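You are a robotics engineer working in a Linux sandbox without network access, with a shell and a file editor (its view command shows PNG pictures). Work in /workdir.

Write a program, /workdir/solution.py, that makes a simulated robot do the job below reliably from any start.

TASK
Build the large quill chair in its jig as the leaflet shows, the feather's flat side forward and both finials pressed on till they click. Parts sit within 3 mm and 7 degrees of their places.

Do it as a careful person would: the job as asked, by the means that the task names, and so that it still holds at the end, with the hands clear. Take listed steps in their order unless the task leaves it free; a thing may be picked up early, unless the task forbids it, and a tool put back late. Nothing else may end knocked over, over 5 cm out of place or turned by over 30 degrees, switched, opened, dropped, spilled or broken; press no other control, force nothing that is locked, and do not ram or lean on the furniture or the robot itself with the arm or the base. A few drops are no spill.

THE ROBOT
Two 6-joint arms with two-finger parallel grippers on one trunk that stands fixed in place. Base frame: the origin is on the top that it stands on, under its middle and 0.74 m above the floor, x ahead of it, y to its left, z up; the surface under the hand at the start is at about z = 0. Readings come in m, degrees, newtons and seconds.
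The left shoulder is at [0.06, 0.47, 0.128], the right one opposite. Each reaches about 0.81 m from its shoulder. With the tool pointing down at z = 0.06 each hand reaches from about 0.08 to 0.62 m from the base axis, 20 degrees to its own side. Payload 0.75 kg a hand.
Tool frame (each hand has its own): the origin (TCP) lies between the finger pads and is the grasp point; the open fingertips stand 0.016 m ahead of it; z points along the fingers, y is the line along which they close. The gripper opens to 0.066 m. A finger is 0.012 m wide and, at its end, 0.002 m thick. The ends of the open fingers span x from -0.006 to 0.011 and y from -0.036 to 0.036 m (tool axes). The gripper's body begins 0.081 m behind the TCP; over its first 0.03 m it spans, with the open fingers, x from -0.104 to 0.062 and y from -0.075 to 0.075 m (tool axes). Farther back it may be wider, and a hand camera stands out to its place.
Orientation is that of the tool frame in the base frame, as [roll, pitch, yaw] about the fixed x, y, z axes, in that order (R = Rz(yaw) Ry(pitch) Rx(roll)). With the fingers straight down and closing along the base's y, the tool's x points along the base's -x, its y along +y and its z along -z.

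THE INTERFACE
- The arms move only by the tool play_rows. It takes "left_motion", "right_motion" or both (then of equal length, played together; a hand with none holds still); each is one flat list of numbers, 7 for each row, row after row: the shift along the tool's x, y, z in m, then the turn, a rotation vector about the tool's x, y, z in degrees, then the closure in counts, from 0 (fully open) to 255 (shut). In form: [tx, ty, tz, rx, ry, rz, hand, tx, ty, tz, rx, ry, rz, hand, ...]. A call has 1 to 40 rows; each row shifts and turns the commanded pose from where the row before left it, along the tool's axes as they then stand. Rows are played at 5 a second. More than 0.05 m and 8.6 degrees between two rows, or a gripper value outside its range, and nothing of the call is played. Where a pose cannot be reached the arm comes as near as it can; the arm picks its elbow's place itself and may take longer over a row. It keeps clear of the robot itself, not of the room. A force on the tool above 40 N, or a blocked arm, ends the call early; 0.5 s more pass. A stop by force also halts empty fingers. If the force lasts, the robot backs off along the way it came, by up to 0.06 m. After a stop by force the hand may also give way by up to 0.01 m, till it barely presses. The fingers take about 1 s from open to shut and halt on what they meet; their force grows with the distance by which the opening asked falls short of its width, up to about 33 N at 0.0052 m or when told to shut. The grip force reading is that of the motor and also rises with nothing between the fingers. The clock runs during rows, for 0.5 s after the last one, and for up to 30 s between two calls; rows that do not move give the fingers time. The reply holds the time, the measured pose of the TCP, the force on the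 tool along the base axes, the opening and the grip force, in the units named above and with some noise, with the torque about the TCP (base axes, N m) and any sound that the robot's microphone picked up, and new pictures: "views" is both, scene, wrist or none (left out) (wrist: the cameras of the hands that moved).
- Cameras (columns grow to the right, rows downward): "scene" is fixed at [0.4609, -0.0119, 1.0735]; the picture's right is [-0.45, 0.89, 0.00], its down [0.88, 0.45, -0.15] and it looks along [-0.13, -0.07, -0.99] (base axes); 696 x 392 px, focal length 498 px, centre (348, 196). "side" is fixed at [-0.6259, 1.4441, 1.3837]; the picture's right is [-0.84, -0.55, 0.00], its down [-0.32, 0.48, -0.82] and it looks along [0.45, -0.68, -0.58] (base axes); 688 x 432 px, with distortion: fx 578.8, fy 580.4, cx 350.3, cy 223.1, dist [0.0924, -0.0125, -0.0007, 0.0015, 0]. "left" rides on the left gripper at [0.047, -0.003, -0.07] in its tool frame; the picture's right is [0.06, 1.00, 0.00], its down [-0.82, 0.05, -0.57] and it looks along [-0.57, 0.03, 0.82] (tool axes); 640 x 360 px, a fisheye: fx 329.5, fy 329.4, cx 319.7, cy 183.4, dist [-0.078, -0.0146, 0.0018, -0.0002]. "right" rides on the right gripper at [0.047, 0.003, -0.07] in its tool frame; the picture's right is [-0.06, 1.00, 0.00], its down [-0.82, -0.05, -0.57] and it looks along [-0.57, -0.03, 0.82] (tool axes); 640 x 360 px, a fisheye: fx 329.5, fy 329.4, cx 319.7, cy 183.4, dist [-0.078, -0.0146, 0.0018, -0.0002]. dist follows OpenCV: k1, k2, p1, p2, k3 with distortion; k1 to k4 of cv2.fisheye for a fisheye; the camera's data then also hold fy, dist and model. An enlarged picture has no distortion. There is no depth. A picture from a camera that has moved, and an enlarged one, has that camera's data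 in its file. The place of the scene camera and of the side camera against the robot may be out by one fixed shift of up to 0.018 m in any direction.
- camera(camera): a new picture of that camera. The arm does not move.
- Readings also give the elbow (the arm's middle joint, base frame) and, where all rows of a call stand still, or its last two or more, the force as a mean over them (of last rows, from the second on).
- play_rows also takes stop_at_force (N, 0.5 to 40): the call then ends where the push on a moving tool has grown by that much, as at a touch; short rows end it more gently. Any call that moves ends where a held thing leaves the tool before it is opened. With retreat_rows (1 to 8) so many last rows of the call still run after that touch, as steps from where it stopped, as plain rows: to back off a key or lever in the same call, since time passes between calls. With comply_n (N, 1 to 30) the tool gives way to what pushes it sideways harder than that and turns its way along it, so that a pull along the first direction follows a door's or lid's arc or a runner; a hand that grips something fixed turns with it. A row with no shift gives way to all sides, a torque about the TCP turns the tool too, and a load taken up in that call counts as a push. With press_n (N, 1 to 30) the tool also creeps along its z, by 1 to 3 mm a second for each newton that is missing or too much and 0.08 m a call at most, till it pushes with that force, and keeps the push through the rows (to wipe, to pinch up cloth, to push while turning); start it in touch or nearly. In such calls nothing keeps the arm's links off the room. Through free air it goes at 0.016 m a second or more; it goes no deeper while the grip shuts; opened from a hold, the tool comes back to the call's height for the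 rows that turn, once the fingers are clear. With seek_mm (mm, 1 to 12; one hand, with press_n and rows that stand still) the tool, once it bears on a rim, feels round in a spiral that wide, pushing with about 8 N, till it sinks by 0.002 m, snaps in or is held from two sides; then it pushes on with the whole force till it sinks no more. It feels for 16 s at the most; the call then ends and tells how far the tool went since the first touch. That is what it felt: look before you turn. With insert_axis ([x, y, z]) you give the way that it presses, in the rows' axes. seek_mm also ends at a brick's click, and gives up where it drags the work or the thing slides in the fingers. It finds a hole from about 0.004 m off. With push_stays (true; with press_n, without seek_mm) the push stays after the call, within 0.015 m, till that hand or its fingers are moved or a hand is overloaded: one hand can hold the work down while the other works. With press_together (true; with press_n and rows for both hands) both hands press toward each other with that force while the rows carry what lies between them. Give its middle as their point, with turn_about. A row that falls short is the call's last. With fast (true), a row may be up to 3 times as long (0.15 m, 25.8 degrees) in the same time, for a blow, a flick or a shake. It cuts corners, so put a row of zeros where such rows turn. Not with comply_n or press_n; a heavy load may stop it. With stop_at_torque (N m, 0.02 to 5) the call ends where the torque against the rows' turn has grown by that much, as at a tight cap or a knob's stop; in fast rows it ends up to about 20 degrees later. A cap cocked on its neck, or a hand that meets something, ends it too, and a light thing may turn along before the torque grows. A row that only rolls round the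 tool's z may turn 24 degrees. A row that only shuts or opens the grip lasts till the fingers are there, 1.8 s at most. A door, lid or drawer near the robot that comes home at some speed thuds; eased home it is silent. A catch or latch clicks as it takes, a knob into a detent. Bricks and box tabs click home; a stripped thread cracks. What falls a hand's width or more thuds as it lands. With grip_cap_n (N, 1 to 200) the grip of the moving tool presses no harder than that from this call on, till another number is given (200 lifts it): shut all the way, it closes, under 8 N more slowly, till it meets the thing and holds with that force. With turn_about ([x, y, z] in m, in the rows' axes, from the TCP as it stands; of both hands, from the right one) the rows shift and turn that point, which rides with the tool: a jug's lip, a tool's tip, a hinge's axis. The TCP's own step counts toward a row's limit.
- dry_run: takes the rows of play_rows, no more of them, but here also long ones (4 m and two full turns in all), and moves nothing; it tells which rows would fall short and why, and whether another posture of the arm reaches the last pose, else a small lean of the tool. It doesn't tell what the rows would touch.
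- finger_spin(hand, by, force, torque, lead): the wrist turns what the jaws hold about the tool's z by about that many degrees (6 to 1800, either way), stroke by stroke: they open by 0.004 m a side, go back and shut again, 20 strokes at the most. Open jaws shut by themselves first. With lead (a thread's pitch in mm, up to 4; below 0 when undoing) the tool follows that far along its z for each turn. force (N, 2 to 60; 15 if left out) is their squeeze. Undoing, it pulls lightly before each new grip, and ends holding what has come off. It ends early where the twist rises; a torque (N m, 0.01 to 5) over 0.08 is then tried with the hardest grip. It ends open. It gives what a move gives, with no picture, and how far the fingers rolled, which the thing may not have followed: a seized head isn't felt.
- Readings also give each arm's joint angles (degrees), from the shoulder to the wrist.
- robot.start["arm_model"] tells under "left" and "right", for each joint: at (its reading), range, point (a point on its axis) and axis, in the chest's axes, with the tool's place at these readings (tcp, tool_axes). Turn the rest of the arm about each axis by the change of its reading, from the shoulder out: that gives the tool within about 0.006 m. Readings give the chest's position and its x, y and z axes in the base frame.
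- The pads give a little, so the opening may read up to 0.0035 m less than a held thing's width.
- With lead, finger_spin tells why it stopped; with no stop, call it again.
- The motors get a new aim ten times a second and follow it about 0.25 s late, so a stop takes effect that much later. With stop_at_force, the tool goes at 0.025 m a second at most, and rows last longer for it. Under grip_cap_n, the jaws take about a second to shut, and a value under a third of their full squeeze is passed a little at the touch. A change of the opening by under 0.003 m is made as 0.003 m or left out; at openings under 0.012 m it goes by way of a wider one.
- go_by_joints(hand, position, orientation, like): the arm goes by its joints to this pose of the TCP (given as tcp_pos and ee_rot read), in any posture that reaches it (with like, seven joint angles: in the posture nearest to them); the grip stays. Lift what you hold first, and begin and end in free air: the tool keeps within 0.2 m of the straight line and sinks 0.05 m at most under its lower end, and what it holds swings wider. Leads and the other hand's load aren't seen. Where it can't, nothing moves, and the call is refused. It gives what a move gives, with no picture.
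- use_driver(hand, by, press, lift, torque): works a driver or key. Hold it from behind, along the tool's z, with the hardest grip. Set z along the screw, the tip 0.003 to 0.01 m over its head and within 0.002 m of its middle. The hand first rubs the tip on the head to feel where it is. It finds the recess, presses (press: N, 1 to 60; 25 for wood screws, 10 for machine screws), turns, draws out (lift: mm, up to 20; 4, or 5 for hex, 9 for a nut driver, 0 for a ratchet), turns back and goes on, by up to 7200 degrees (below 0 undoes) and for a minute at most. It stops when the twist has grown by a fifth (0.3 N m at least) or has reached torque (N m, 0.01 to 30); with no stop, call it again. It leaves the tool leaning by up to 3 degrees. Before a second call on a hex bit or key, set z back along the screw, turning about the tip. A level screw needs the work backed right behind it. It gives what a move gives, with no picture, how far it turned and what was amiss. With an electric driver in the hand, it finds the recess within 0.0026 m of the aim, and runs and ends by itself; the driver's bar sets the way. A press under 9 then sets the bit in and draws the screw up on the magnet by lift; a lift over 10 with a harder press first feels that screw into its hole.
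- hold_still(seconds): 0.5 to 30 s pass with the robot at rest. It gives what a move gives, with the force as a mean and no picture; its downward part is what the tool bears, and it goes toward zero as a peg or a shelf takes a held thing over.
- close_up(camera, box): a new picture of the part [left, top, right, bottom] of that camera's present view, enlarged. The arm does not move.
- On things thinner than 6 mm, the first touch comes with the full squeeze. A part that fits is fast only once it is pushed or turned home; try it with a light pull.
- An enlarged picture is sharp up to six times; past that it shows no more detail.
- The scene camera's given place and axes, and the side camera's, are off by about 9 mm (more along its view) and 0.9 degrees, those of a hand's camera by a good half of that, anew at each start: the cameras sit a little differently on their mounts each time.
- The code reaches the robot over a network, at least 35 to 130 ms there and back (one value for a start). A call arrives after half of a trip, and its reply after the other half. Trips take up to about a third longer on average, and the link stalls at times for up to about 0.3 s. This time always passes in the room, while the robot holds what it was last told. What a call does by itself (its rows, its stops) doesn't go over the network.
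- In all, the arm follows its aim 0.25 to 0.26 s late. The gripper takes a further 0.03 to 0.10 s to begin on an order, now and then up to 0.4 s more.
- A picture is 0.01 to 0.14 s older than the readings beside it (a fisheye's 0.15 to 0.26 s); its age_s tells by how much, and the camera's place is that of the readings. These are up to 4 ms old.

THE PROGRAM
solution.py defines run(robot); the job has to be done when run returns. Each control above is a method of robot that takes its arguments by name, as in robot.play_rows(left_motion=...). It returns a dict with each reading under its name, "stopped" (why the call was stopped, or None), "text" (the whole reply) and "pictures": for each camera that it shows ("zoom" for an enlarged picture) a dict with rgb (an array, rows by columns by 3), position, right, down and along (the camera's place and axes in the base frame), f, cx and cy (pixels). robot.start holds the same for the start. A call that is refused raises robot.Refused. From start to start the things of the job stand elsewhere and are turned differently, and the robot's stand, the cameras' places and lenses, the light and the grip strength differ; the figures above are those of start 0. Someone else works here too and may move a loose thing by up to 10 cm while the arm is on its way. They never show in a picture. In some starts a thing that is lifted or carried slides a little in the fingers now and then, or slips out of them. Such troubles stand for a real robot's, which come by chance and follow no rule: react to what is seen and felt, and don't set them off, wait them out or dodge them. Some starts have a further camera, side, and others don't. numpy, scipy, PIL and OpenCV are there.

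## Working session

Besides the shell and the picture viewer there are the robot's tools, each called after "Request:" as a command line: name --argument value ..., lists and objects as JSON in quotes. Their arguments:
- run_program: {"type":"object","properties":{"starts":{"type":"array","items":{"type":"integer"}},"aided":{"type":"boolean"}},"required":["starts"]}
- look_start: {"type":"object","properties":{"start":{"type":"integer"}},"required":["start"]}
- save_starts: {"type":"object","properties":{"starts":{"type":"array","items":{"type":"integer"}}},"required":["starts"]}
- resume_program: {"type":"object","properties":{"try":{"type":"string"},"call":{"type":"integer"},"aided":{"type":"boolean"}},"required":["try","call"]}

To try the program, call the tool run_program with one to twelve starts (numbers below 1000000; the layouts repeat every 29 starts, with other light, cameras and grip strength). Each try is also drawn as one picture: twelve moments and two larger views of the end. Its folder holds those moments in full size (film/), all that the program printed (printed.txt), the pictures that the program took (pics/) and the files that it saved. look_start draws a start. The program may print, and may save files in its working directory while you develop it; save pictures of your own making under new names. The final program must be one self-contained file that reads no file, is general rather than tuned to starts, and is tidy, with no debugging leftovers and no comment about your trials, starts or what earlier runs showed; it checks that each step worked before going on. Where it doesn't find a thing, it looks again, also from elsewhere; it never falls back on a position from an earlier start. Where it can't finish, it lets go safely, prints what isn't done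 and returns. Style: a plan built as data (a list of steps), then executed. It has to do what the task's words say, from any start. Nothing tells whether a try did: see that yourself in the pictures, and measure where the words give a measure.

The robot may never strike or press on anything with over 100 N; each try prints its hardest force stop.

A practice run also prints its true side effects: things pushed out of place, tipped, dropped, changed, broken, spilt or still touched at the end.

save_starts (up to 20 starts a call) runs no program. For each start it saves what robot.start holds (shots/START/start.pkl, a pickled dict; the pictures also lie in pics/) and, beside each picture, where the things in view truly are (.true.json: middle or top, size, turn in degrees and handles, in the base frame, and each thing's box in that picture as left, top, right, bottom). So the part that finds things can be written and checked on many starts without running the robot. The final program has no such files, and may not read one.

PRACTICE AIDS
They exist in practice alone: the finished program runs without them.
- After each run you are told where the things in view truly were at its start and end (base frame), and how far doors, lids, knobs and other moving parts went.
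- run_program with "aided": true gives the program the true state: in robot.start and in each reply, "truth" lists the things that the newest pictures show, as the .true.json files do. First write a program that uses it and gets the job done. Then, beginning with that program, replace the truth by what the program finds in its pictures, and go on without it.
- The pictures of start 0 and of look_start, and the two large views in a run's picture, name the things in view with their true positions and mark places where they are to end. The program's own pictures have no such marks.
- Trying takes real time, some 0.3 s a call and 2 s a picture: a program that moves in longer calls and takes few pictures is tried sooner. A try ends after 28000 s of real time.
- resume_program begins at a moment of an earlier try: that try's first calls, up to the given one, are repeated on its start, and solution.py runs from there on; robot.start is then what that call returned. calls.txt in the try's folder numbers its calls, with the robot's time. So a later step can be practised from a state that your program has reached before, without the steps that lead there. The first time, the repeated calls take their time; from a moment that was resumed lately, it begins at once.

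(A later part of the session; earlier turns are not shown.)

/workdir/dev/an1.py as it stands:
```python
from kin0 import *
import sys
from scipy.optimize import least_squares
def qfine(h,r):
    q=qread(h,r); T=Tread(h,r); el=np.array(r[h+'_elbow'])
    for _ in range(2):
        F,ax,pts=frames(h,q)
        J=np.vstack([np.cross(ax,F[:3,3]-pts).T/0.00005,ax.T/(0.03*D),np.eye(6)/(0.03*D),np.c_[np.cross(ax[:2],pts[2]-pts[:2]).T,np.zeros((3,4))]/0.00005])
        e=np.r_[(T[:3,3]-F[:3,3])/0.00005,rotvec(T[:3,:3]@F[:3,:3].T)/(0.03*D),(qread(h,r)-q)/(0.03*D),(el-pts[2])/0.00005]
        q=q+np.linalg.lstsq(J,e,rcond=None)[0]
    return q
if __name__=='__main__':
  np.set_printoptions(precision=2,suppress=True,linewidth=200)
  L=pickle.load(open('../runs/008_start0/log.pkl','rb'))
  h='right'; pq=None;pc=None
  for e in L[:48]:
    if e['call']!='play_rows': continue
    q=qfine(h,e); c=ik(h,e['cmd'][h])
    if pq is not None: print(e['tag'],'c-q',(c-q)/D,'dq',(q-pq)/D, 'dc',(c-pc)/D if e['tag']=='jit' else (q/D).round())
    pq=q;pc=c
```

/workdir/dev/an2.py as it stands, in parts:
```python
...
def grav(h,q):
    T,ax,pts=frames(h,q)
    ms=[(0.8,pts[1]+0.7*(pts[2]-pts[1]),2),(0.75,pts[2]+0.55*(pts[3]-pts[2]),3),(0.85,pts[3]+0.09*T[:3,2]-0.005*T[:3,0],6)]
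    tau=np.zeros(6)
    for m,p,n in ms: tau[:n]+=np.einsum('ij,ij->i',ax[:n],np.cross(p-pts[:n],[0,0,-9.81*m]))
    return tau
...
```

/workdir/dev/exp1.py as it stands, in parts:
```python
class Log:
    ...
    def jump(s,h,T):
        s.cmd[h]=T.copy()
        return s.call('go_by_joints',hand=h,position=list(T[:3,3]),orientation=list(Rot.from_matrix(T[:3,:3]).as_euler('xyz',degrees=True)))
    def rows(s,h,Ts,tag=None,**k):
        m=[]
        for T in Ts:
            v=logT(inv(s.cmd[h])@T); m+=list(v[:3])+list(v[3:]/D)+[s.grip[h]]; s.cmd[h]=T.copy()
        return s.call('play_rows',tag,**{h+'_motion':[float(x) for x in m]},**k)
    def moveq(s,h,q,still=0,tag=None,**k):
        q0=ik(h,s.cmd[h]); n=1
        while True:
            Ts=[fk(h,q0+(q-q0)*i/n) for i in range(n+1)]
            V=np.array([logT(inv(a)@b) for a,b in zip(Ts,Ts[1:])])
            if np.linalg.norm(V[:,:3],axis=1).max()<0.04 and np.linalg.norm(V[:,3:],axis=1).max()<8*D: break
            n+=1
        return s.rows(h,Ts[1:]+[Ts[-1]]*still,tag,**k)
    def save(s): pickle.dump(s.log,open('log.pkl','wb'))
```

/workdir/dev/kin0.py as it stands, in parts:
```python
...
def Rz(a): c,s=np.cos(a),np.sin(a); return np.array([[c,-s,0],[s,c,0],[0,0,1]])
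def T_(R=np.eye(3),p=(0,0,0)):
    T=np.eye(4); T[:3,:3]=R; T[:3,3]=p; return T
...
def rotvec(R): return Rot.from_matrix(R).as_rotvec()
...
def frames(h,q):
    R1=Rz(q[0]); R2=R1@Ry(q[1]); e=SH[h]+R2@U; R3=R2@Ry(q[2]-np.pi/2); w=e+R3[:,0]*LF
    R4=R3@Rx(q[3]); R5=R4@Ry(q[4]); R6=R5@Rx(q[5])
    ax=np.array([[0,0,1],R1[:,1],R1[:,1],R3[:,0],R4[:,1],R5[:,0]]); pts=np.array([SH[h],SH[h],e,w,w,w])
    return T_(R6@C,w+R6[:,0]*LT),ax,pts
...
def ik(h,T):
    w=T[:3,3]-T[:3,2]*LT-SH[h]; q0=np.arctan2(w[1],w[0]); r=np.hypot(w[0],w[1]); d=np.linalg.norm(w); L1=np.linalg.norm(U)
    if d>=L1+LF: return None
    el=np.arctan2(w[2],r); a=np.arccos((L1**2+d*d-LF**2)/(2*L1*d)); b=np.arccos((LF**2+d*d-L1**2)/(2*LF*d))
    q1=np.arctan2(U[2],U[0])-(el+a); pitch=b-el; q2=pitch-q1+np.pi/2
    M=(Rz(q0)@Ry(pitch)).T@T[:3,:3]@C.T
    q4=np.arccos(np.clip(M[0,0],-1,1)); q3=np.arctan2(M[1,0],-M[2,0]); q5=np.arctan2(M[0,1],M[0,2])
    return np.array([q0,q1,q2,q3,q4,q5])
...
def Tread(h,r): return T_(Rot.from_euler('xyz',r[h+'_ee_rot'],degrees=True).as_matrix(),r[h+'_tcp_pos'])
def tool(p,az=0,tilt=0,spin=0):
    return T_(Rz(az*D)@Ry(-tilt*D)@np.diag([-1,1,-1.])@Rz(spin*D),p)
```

```bash
cd /workdir/dev; cat > an4.py <<'E'
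from an2 import *
import glob
np.set_printoptions(precision=2,suppress=True,linewidth=200,sign=' ')
L=pickle.load(open(sorted(glob.glob('../runs/*/log.pkl'))[-1],'rb'))
h='left'; q0=None
for e in L[31:]:
    q=qfine(h,e); c=ik(h,e['cmd'][h])
    if q0 is None: q0=q
    F,ax,pts=frames(h,q); J=np.vstack([np.cross(ax,F[:3,3]-pts).T,ax.T])
    tau=-J.T@np.r_[e.get(h+'_mean force',e[h+'_wrist_force']),e[h+'_moment']]
    print(f"{e['tag']:9s}",(c-q0)/D,(q-q0)/D,tau)
print(grav(h,q))
E
python3 an4.py
```

```text
tiny+5    [-0.07 -0.54 -0.86  0.14  0.01 -0.16] [ 0.  0.  0.  0.  0.  0.] [ 0.19  0.25 -0.32  0.03 -0.33  0.  ]
tiny+5    [-0.07 -0.54 -0.86  0.14  0.01 -0.16] [ 0.    0.    0.01 -0.   -0.01 -0.  ] [-0.04  0.12 -0.36 -0.03 -0.32 -0.  ]
down1+5   [-0.07 -0.5  -0.72  0.15 -0.16 -0.18] [-0.    0.01  0.01 -0.   -0.03 -0.  ] [ 0.02  0.8   1.   -0.04  0.41 -0.03]
down1+5   [-0.07 -0.47 -0.59  0.16 -0.33 -0.19] [ 0.    0.01  0.12  0.01 -0.33 -0.01] [-0.1   1.39  1.54 -0.03  0.61  0.02]
down1+5   [-0.07 -0.44 -0.45  0.17 -0.5  -0.21] [-0.03  0.11  0.01  0.09 -0.21 -0.05] [ 0.04  1.32  1.18 -0.01  0.3  -0.01]
down1+5   [-0.07 -0.4  -0.32  0.18 -0.67 -0.22] [-0.03  0.12  0.12  0.09 -0.51 -0.05] [-0.14  2.09  2.31 -0.05  0.89  0.02]
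down1+5   [-0.07 -0.36 -0.18  0.19 -0.84 -0.24] [-0.03  0.13  0.44  0.09 -0.82 -0.06] [ 0.12  1.96  2.52  0.05  1.1   0.04]
down1+5   [-0.07 -0.33 -0.05  0.2  -1.01 -0.25] [-0.03  0.13  0.5   0.09 -0.86 -0.06] [-0.37  1.03  0.48 -0.   -0.02  0.05]
down1+5   [-0.07 -0.29  0.08  0.21 -1.18 -0.27] [-0.04  0.14  0.54  0.14 -0.97 -0.08] [-0.07  1.78  1.59  0.03  0.44  0.06]
down1+5   [-0.07 -0.25  0.21  0.22 -1.34 -0.29] [-0.03  0.22  0.48  0.13 -1.08 -0.08] [-0.06  2.04  1.9  -0.01  0.61  0.03]
down1+5   [-0.07 -0.22  0.34  0.24 -1.51 -0.3 ] [-0.03  0.22  0.8   0.13 -1.33 -0.08] [ 0.01  2.02  2.34  0.04  0.94  0.04]
down1+5   [-0.07 -0.18  0.47  0.25 -1.68 -0.32] [ 0.01  0.25  0.84  0.03 -1.37  0.01] [ 0.02  1.61  1.04  0.02  0.11  0.01]
down1     [-0.07 -0.14  0.6   0.26 -1.85 -0.33] [ 0.01  0.26  0.84  0.03 -1.43  0.01] [ 0.26  1.98  1.48  0.08  0.3   0.04]
down1     [-0.07 -0.1   0.72  0.27 -2.01 -0.35] [ 0.01  0.25  0.9   0.06 -1.67 -0.09] [-0.66  2.13  1.86 -0.09  0.53  0.06]
down1     [-0.07 -0.06  0.85  0.28 -2.18 -0.37] [ 0.01  0.32  0.98  0.05 -1.84 -0.09] [ 0.03  2.15  1.2   0.05  0.06  0.03]
down1     [-0.07 -0.02  0.97  0.29 -2.34 -0.38] [ 0.01  0.32  1.38  0.11 -2.18 -0.13] [-0.6   2.38  2.41 -0.05  0.86  0.1 ]
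down1     [-0.07  0.03  1.1   0.3  -2.51 -0.4 ] [-0.02  0.4   1.3   0.17 -2.13 -0.16] [-0.03  2.91  2.41  0.04  0.7   0.04]
down1     [-0.07  0.07  1.22  0.32 -2.67 -0.41] [-0.02  0.4   1.33  0.19 -2.24 -0.22] [-0.38  2.37  1.59 -0.    0.26  0.1 ]
down1     [-0.07  0.11  1.34  0.33 -2.84 -0.43] [-0.03  0.4   1.67  0.19 -2.54 -0.22] [-0.11  2.78  2.63 -0.01  0.92  0.05]
down1     [-0.07  0.15  1.47  0.34 -3.   -0.45] [-0.03  0.41  1.7   0.19 -2.63 -0.23] [ 0.26  1.95  1.28  0.13  0.17  0.09]
down1     [-0.07  0.2   1.59  0.35 -3.17 -0.46] [-0.03  0.48  1.74  0.16 -2.81 -0.22] [ 0.13  2.47  2.01  0.03  0.52  0.02]
down1     [-0.07  0.24  1.71  0.36 -3.33 -0.48] [-0.01  0.49  2.15  0.18 -3.15 -0.19] [-0.04  3.21  2.71  0.06  0.85  0.09]
down1stop [-0.07  0.29  1.83  0.38 -3.5  -0.5 ] [-0.02  0.49  2.22  0.17 -3.19 -0.19] [-0.25  2.46  1.98 -0.04  0.53  0.04]
down1stop [-0.07  0.33  1.94  0.39 -3.66 -0.51] [-0.01  0.51  2.24  0.18 -3.25 -0.19] [-0.04  1.74  0.79  0.07 -0.14  0.07]
down1stop [-0.07  0.38  2.06  0.4  -3.82 -0.53] [-0.01  0.53  2.32  0.18 -3.46 -0.19] [ 0.02  2.81  2.11  0.05  0.51  0.06]
down1stop [-0.07  0.42  2.18  0.41 -3.98 -0.55] [ 0.01  0.54  2.64  0.2  -3.78 -0.2 ] [-0.24  2.48  2.15 -0.02  0.62  0.06]
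down1stop [-0.07  0.47  2.29  0.42 -4.15 -0.56] [ 0.01  0.54  2.69  0.19 -3.8  -0.2 ] [ 0.27  2.74  1.93  0.09  0.44  0.03]
down1stop [-0.07  0.52  2.41  0.44 -4.31 -0.58] [-0.03  0.67  2.8   0.28 -3.96 -0.25] [ 0.19  2.44  2.35  0.02  0.78  0.03]
down1stop [-0.07  0.57  2.52  0.45 -4.47 -0.6 ] [-0.05  0.68  3.25  0.32 -4.38 -0.29] [-0.06  2.11  2.09  0.01  0.7   0.04]
down1stop [-0.07  0.62  2.64  0.46 -4.63 -0.61] [-0.05  0.68  3.3   0.32 -4.43 -0.29] [-0.02  1.76  1.13 -0.02  0.15  0.01]
down1stop [-0.07  0.66  2.75  0.48 -4.79 -0.63] [-0.05  0.69  3.33  0.33 -4.59 -0.29] [-0.42  2.15  1.79  0.    0.47  0.08]
down1stop [-0.07  0.71  2.86  0.49 -4.95 -0.65] [-0.01  0.84  3.25  0.26 -4.71 -0.3 ] [-0.43  2.4   1.96 -0.03  0.52  0.07]
hold      [-0.07  0.71  2.86  0.49 -4.95 -0.65] [ 0.    0.86  3.33  0.27 -4.75 -0.3 ] [-0.19  2.37  1.73 -0.    0.4   0.03]
hold      [-0.07  0.71  2.86  0.49 -4.95 -0.65] [-0.    0.86  3.39  0.26 -4.77 -0.3 ] [-0.25  2.34  1.51 -0.02  0.23  0.04]
hold      [-0.07  0.71  2.86  0.49 -4.95 -0.65] [-0.02  0.87  3.47  0.24 -4.82 -0.3 ] [-0.17  2.01  1.25 -0.04  0.18 -0.01]
hold      [-0.07  0.71  2.86  0.49 -4.95 -0.65] [-0.04  0.95  3.42  0.27 -4.75 -0.32] [-0.19  1.88  1.1  -0.01  0.13  0.05]
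hold      [-0.07  0.71  2.86  0.49 -4.95 -0.65] [-0.01  0.96  3.48  0.29 -4.83 -0.32] [-0.19  1.7   0.83  0.05 -0.    0.07]
waist     [ 0.03  0.71  2.86  0.49 -4.95 -0.65] [-0.01  0.98  3.53  0.3  -4.86 -0.32] [ 0.16  1.57  1.13  0.02  0.19  0.02]
waist     [ 0.13  0.71  2.86  0.49 -4.95 -0.65] [-0.02  1.06  3.44  0.5  -4.77 -0.68] [ 0.1   0.17 -2.09  0.08 -1.39  0.01]
waist     [ 0.23  0.71  2.86  0.49 -4.95 -0.65] [ 0.06  1.07  3.46  0.54 -4.78 -0.71] [ 0.    0.3  -1.98  0.04 -1.35  0.01]
waist     [ 0.33  0.71  2.86  0.49 -4.95 -0.65] [ 0.19  1.1   3.44  0.51 -4.78 -0.64] [ 0.43  1.16  0.36 -0.01 -0.09 -0.08]
waist     [ 0.43  0.71  2.86  0.49 -4.95 -0.65] [ 0.2   1.11  3.47  0.5  -4.8  -0.54] [ 0.2   0.45 -1.44 -0.04 -1.1  -0.07]
waist     [ 0.53  0.71  2.86  0.49 -4.95 -0.65] [ 0.52  1.11  3.46  0.22 -4.8  -0.19] [ 0.23 -0.21 -2.09 -0.02 -1.3  -0.05]
waist     [ 0.63  0.71  2.86  0.49 -4.95 -0.65] [ 0.49  1.17  3.39  0.5  -4.62 -0.59] [-0.15 -0.42 -2.96  0.11 -1.82  0.05]
waist     [ 0.73  0.71  2.86  0.49 -4.95 -0.65] [ 0.56  1.17  3.43  0.54 -4.62 -0.62] [ 0.07  0.24 -1.46  0.02 -1.06 -0.02]
waist     [ 0.83  0.71  2.86  0.49 -4.95 -0.65] [ 0.56  1.2   3.39  0.54 -4.57 -0.62] [ 0.15  0.38 -1.26  0.04 -0.95 -0.02]
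waist     [ 0.93  0.71  2.86  0.49 -4.95 -0.65] [ 0.75  1.19  3.37  0.42 -4.59 -0.39] [ 0.23 -0.23 -2.03 -0.02 -1.21 -0.09]
[ 0.    8.46  4.05 -0.04  0.45  0.  ]
```

```bash
cd /workdir/dev; cat > exp1b.py <<'E'
def run(robot):
    L=Log(robot); rng=np.random.default_rng(1); y0=-0.08
    L.jump('left',tool([0.25,0.42,0.22],-10,0)); L.jump('right',tool([0.25,-0.45,0.22],10,0))
    h='left'
    B=tool([0.33,-0.08,0.15],-60,35); q=ik(h,B); L.moveq(h,q,5,'go')
    up=lambda T,z:T_(p=[0,0,z])@T
    for i in range(4): L.rows(h,[up(B,0.02)]*2+[up(B,0.01)]+[B]*5,'rep')
    for i in range(14):
        B2=T_(p=[0.0004*i,0,0])@B
        L.rows(h,[up(B2,0.02)]*2+[up(B2,0.01)]+[B2]*5,'dx')
    for i in range(14):
        B2=T_(p=[0,0,-0.0004*i])@B
        L.rows(h,[up(B2,0.02)]*2+[up(B2,0.01)]+[B2]*5,'dz')
    for i in range(16):
        L.rows(h,[T_(p=[0.0004*i,0,0])@B2]*5,'cx')
    B=L.cmd[h]
    for i in range(12):
        L.rows(h,[B@T_(Rz(0.1*i*D))]*5,'roll')
    L.save()
E
cat kin0.py exp1.py exp1b.py > ../solution.py; cat > an3.py <<'E'
from an1 import *
import glob
np.set_printoptions(precision=2,suppress=True,linewidth=200,sign=' ')
L=pickle.load(open(sorted(glob.glob('../runs/*/log.pkl'))[-1],'rb'))
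h='left'
for e in L[2:]:
    q=qfine(h,e); c=ik(h,e['cmd'][h])
    print(f"{e['tag']:4s}",(c-q)/D,(np.array(e[h+'_tcp_pos'])-e['cmd'][h][:3,3])*1000,rotvec(e['cmd'][h][:3,:3].T@Tread(h,e)[:3,:3])/D)
E
```

```text
(no output)
```

Request:
run_program --starts '[0]'

```text
start 0: the program ran to its end; ended at 125 s after 63 calls; force stops 0; side effects: none; picture: runs/010_start0/film.png
truly, at the start (base frame, m): swan quill leg middle [0.455, 0.22, 0.054], turned -90.0 degrees; swan quill leg middle [0.455, 0.172, 0.054], turned -90.0 degrees; swan quill leg middle [0.455, 0.124, 0.054], turned -90.0 degrees; swan quill leg middle [0.455, 0.076, 0.054], turned -90.0 degrees; quill stretcher frame middle [0.35, 0.085, 0.023], turned -90.0 degrees; maple seat frame middle [0.339, 0.265, 0.022], turned -117.0 degrees; long quill post middle [0.465, -0.236, 0.08], turned -90.0 degrees; long quill post middle [0.465, -0.348, 0.08], turned -90.0 degrees; maple back rail middle [0.38, -0.25, 0.023], turned -90.0 degrees; feather splat middle [0.465, -0.289, 0.055], turned -90.0 degrees; arched crest rail middle [0.33, -0.25, 0.028], turned -90.0 degrees; drop-in seat pad middle [0.46, -0.448, 0.019], turned 165.0 degrees; brass finial middle [0.341, -0.378, 0.017], turned -106.0 degrees; brass finial middle [0.332, -0.466, 0.017], turned 129.0 degrees; weighted chair jig middle [0.325, -0.08, 0.023], turned -90.0 degrees; chair job board middle [0.36, -0.08, 0.014], turned -90.0 degrees
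truly, at the end (base frame, m): swan quill leg middle [0.455, 0.22, 0.054], turned -90.0 degrees; swan quill leg middle [0.455, 0.172, 0.054], turned -90.0 degrees; swan quill leg middle [0.455, 0.124, 0.054], turned -90.0 degrees; swan quill leg middle [0.455, 0.076, 0.054], turned -90.0 degrees; quill stretcher frame middle [0.35, 0.085, 0.023], turned -90.0 degrees; maple seat frame middle [0.339, 0.265, 0.022], turned -117.0 degrees; long quill post middle [0.465, -0.236, 0.08], turned -90.0 degrees; long quill post middle [0.465, -0.348, 0.08], turned -90.0 degrees; maple back rail middle [0.38, -0.25, 0.023], turned -90.0 degrees; feather splat middle [0.465, -0.289, 0.055], turned -90.0 degrees; arched crest rail middle [0.33, -0.25, 0.028], turned -90.0 degrees; drop-in seat pad middle [0.46, -0.448, 0.019], turned 165.0 degrees; brass finial middle [0.341, -0.378, 0.017], turned -106.0 degrees; brass finial middle [0.332, -0.466, 0.017], turned 129.0 degrees; weighted chair jig middle [0.325, -0.08, 0.023], turned -90.0 degrees; chair job board middle [0.36, -0.08, 0.014], turned -90.0 degrees
```

```bash
cd /workdir/dev; python3 an3.py
```

```text
go   [ 0.04 -0.17 -1.34  0.03 -0.05 -0.16] [ -2.6   4.3 -11.5] [-0.03  1.5   0.25]
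rep  [ 0.05 -0.19 -0.47  0.13 -0.17 -0.21] [-1.7  1.5 -5.8] [ 0.01  0.8   0.17]
rep  [ 0.05 -0.21 -0.19  0.13 -0.35 -0.22] [-1.4  0.9 -4.4] [ 0.01  0.8   0.17]
rep  [ 0.09 -0.28 -0.26  0.06 -0.32 -0.18] [-1.6  1.1 -5.5] [ 0.01  0.9   0.17]
rep  [ 0.03 -0.39 -0.14  0.2  -0.22 -0.34] [-1.3  0.6 -5.6] [ 0.07  0.7   0.25]
dx   [ 0.01 -0.47  0.17  0.21 -0.49 -0.32] [-0.9  0.2 -4.8] [ 0.01  0.8   0.17]
dx   [ 0.07 -0.43 -0.02  0.18 -0.36 -0.29] [-1.5  0.3 -5.5] [ 0.07  0.8   0.25]
dx   [ 0.14 -0.52  0.38  0.1  -0.67 -0.17] [-1.7 -0.4 -4.2] [ 0.01  0.8   0.17]
dx   [ 0.14 -0.5  -0.03  0.15 -0.43 -0.33] [-2.1  0.3 -6.4] [ 0.13  0.9   0.33]
dx   [ 0.18 -0.48  0.13  0.12 -0.54 -0.24] [-2.3 -0.2 -5.3] [ 0.07  0.9   0.25]
dx   [ 0.21 -0.45 -0.01  0.12 -0.34 -0.24] [-2.5 -0.4 -5.7] [ 0.13  0.8   0.33]
dx   [ 0.13 -0.54  0.18  0.19 -0.52 -0.32] [-2.1 -0.1 -5.4] [ 0.13  0.8   0.33]
dx   [ 0.13 -0.53 -0.14  0.13 -0.2  -0.26] [-2.   0.1 -7. ] [ 0.13  0.9   0.33]
dx   [ 0.2  -0.5   0.18  0.12 -0.46 -0.17] [-2.4 -0.6 -5. ] [ 0.07  0.8   0.25]
dx   [ 0.22 -0.49  0.25  0.15 -0.53 -0.23] [-2.6 -0.8 -4.5] [ 0.13  0.8   0.33]
dx   [ 0.25 -0.45  0.18  0.11 -0.56 -0.18] [-2.9 -0.6 -4.7] [ 0.13  0.8   0.33]
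dx   [ 0.28 -0.42 -0.09  0.07 -0.35 -0.12] [-3.3 -0.4 -5.9] [ 0.13  0.9   0.33]
dx   [ 0.31 -0.4  -0.1   0.06 -0.31 -0.12] [-3.5 -0.6 -5.7] [ 0.13  0.8   0.33]
dx   [ 0.14 -0.4  -0.02  0.16 -0.35 -0.25] [-2.1 -0.2 -5.3] [ 0.07  0.8   0.25]
dz   [-0.09 -1.    0.2   0.16 -0.47 -0.2 ] [  0.3   0.7 -10.1] [-0.1  1.2  0. ]
dz   [-0.   -0.91  0.16  0.19 -0.53 -0.17] [-0.7  0.3 -9.7] [-0.04  1.3   0.08]
dz   [ 0.   -0.89 -0.18  0.2  -0.41 -0.21] [ -1.2   1.1 -11.7] [ 0.01  1.5   0.17]
dz   [ 0.02 -0.88  0.14  0.22 -0.56 -0.17] [-1.1  0.3 -9.7] [-0.04  1.3   0.08]
dz   [ 0.03 -0.85  0.28  0.16 -0.61 -0.16] [-0.9  0.1 -8.4] [-0.04  1.2   0.08]
dz   [ 0.02 -0.85  0.15  0.19 -0.61 -0.26] [-1.   0.5 -9.3] [ 0.01  1.3   0.17]
dz   [ 0.09 -0.8   0.22  0.03 -0.59 -0.09] [-1.   0.1 -8.2] [-0.04  1.2   0.08]
dz   [ 0.09 -0.8   0.08  0.01 -0.53 -0.03] [-1.1  0.4 -9.1] [-0.04  1.3   0.08]
dz   [ 0.1  -0.79  0.2   0.01 -0.59 -0.04] [-1.   0.1 -8.3] [-0.04  1.2   0.08]
dz   [ 0.1  -0.76 -0.01  0.04 -0.45 -0.14] [-1.3  0.5 -9.2] [ 0.01  1.2   0.17]
dz   [ 0.09 -0.75 -0.08  0.01 -0.5  -0.17] [-1.3  0.9 -9.7] [-0.03  1.3   0.25]
dz   [ 0.09 -0.74 -0.12  0.01 -0.48 -0.18] [-1.4  1.  -9.8] [-0.03  1.3   0.25]
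dz   [ 0.09 -0.73  0.36  0.04 -0.67 -0.16] [-0.8 -0.1 -6.7] [ 0.01  1.    0.17]
dz   [ 0.04 -0.76  0.27  0.17 -0.57 -0.27] [-0.9  0.  -7.4] [ 0.07  1.1   0.25]
cx   [ 0.05 -0.84  0.32  0.15 -0.64 -0.26] [-1.   0.2 -7.9] [ 0.07  1.1   0.25]
cx   [ 0.08 -0.81  0.19  0.08 -0.57 -0.19] [-1.3  0.3 -8.3] [-0.03  1.1   0.25]
cx   [ 0.12 -0.78  0.09  0.04 -0.5  -0.13] [-1.7  0.3 -8.6] [-0.03  1.2   0.25]
cx   [ 0.16 -0.74  0.    0.01 -0.48 -0.07] [-2.1  0.4 -8.8] [-0.03  1.2   0.25]
cx   [ 0.21 -0.72 -0.05 -0.02 -0.44 -0.01] [-2.6  0.2 -8.8] [-0.03  1.2   0.25]
cx   [ 0.25 -0.69 -0.11 -0.05 -0.39  0.05] [-2.9  0.1 -8.9] [-0.03  1.2   0.25]
cx   [ 0.29 -0.66 -0.16 -0.09 -0.38  0.15] [-3.3  0.1 -9. ] [-0.09  1.2   0.17]
cx   [ 0.31 -0.64 -0.19 -0.12 -0.38  0.11] [-3.4  0.1 -9. ] [-0.03  1.2   0.25]
cx   [ 0.33 -0.6  -0.24 -0.1  -0.38  0.14] [-3.7  0.2 -8.9] [-0.03  1.2   0.25]
cx   [ 0.35 -0.57 -0.28 -0.12 -0.37  0.13] [-3.9  0.2 -8.9] [-0.03  1.2   0.25]
cx   [ 0.21 -0.59 -0.3  -0.02 -0.34  0.02] [-2.9  0.7 -9.1] [-0.03  1.2   0.25]
cx   [ 0.25 -0.57 -0.33 -0.05 -0.32  0.08] [-3.2  0.6 -9.1] [-0.03  1.2   0.25]
cx   [ 0.28 -0.53 -0.39 -0.06 -0.28  0.16] [-3.5  0.5 -9.1] [ 0.01  1.2   0.17]
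cx   [ 0.35 -0.55 -0.33 -0.15 -0.37  0.16] [-3.9  0.5 -9. ] [-0.03  1.2   0.25]
cx   [ 0.39 -0.64 -0.11 -0.22 -0.46  0.23] [-3.8 -0.2 -8.5] [-0.03  1.2   0.25]
cx   [ 0.26 -0.66 -0.11 -0.08 -0.49  0.05] [-3.1  0.4 -8.7] [-0.03  1.2   0.25]
roll [ 0.25 -0.66 -0.1  -0.03 -0.47  0.03] [-3.   0.3 -8.7] [-0.03  1.2   0.25]
roll [ 0.24 -0.68 -0.06 -0.01 -0.61  0.07] [-3.1  0.5 -8.9] [-0.03  1.3   0.15]
roll [ 0.23 -0.69 -0.02 -0.01 -0.62  0.17] [-2.9  0.4 -8.8] [-0.03  1.3   0.05]
roll [ 0.23 -0.7  -0.03 -0.02 -0.6   0.27] [-2.8  0.4 -8.9] [-0.03  1.3  -0.05]
roll [ 0.22 -0.7  -0.02  0.01 -0.58  0.35] [-2.7  0.3 -8.9] [ 0.07  1.3  -0.15]
roll [ 0.22 -0.72  0.01  0.01 -0.59  0.45] [-2.6  0.2 -8.9] [ 0.07  1.3  -0.25]
roll [ 0.22 -0.71  0.03 -0.02 -0.63  0.16] [-2.7  0.3 -8.7] [-0.04  1.3   0.07]
roll [ 0.22 -0.79  0.13  0.   -0.68  0.25] [-2.7  0.2 -8.8] [-0.04  1.3  -0.03]
roll [ 0.21 -0.8   0.12 -0.   -0.66  0.35] [-2.6  0.2 -9. ] [-0.04  1.3  -0.13]
roll [ 0.21 -0.8   0.12 -0.   -0.65  0.45] [-2.6  0.1 -9. ] [-0.04  1.3  -0.23]
roll [ 0.21 -0.81  0.13 -0.01 -0.64  0.55] [-2.5  0.1 -9. ] [-0.04  1.3  -0.33]
roll [ 0.23 -0.87  0.18 -0.11 -0.53  0.29] [-2.2 -0.2 -9. ] [-0.05  1.19 -0.02]
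```

```bash
cd /workdir/dev
python3 - <<'E'
import json,cv2,numpy as np
out=[]
for s in (26,11):
    c=json.load(open(f'../shots/{s}/pics/000_scene.json')); im=cv2.imread(f'../shots/{s}/pics/000_scene.png')
    y0=-0.13
    X,Y=np.meshgrid(np.linspace(0.62,0.14,720),np.linspace(y0+0.5,y0-0.5,1500),indexing='ij')
    P=np.stack([X,Y,0*X+0.018],-1)-c['position']
    u=c['cx']+c['f']*(P@c['right'])/(P@c['along']); v=c['cy']+c['f']*(P@c['down'])/(P@c['along'])
    out.append(cv2.remap(im,u.astype('f'),v.astype('f'),cv2.INTER_CUBIC))
cv2.imwrite('../pics/m.png',np.vstack(out))
import glob
fs=sorted(glob.glob('../runs/008_start0/pics/*zoom.png'))
ims=[cv2.resize(cv2.imread(f)[::-1,::-1],(320,320),interpolation=cv2.INTER_AREA) for f in fs[::3][:15]]
cv2.imwrite('../pics/a.png',np.vstack([np.hstack(ims[i:i+5]) for i in (0,5,10)]))
print(open(fs[0][:-3]+'json').read())
E
```

```text
{"position": [0.3414, -0.4383, 0.246], "right": [-0.9632, 0.2681, 0.0158], "down": [0.2286, 0.7876, 0.5721], "along": [0.141, 0.5547, -0.8201], "f": 418.0, "cx": 319.0, "cy": 328.6, "age_s": 0.21}
```

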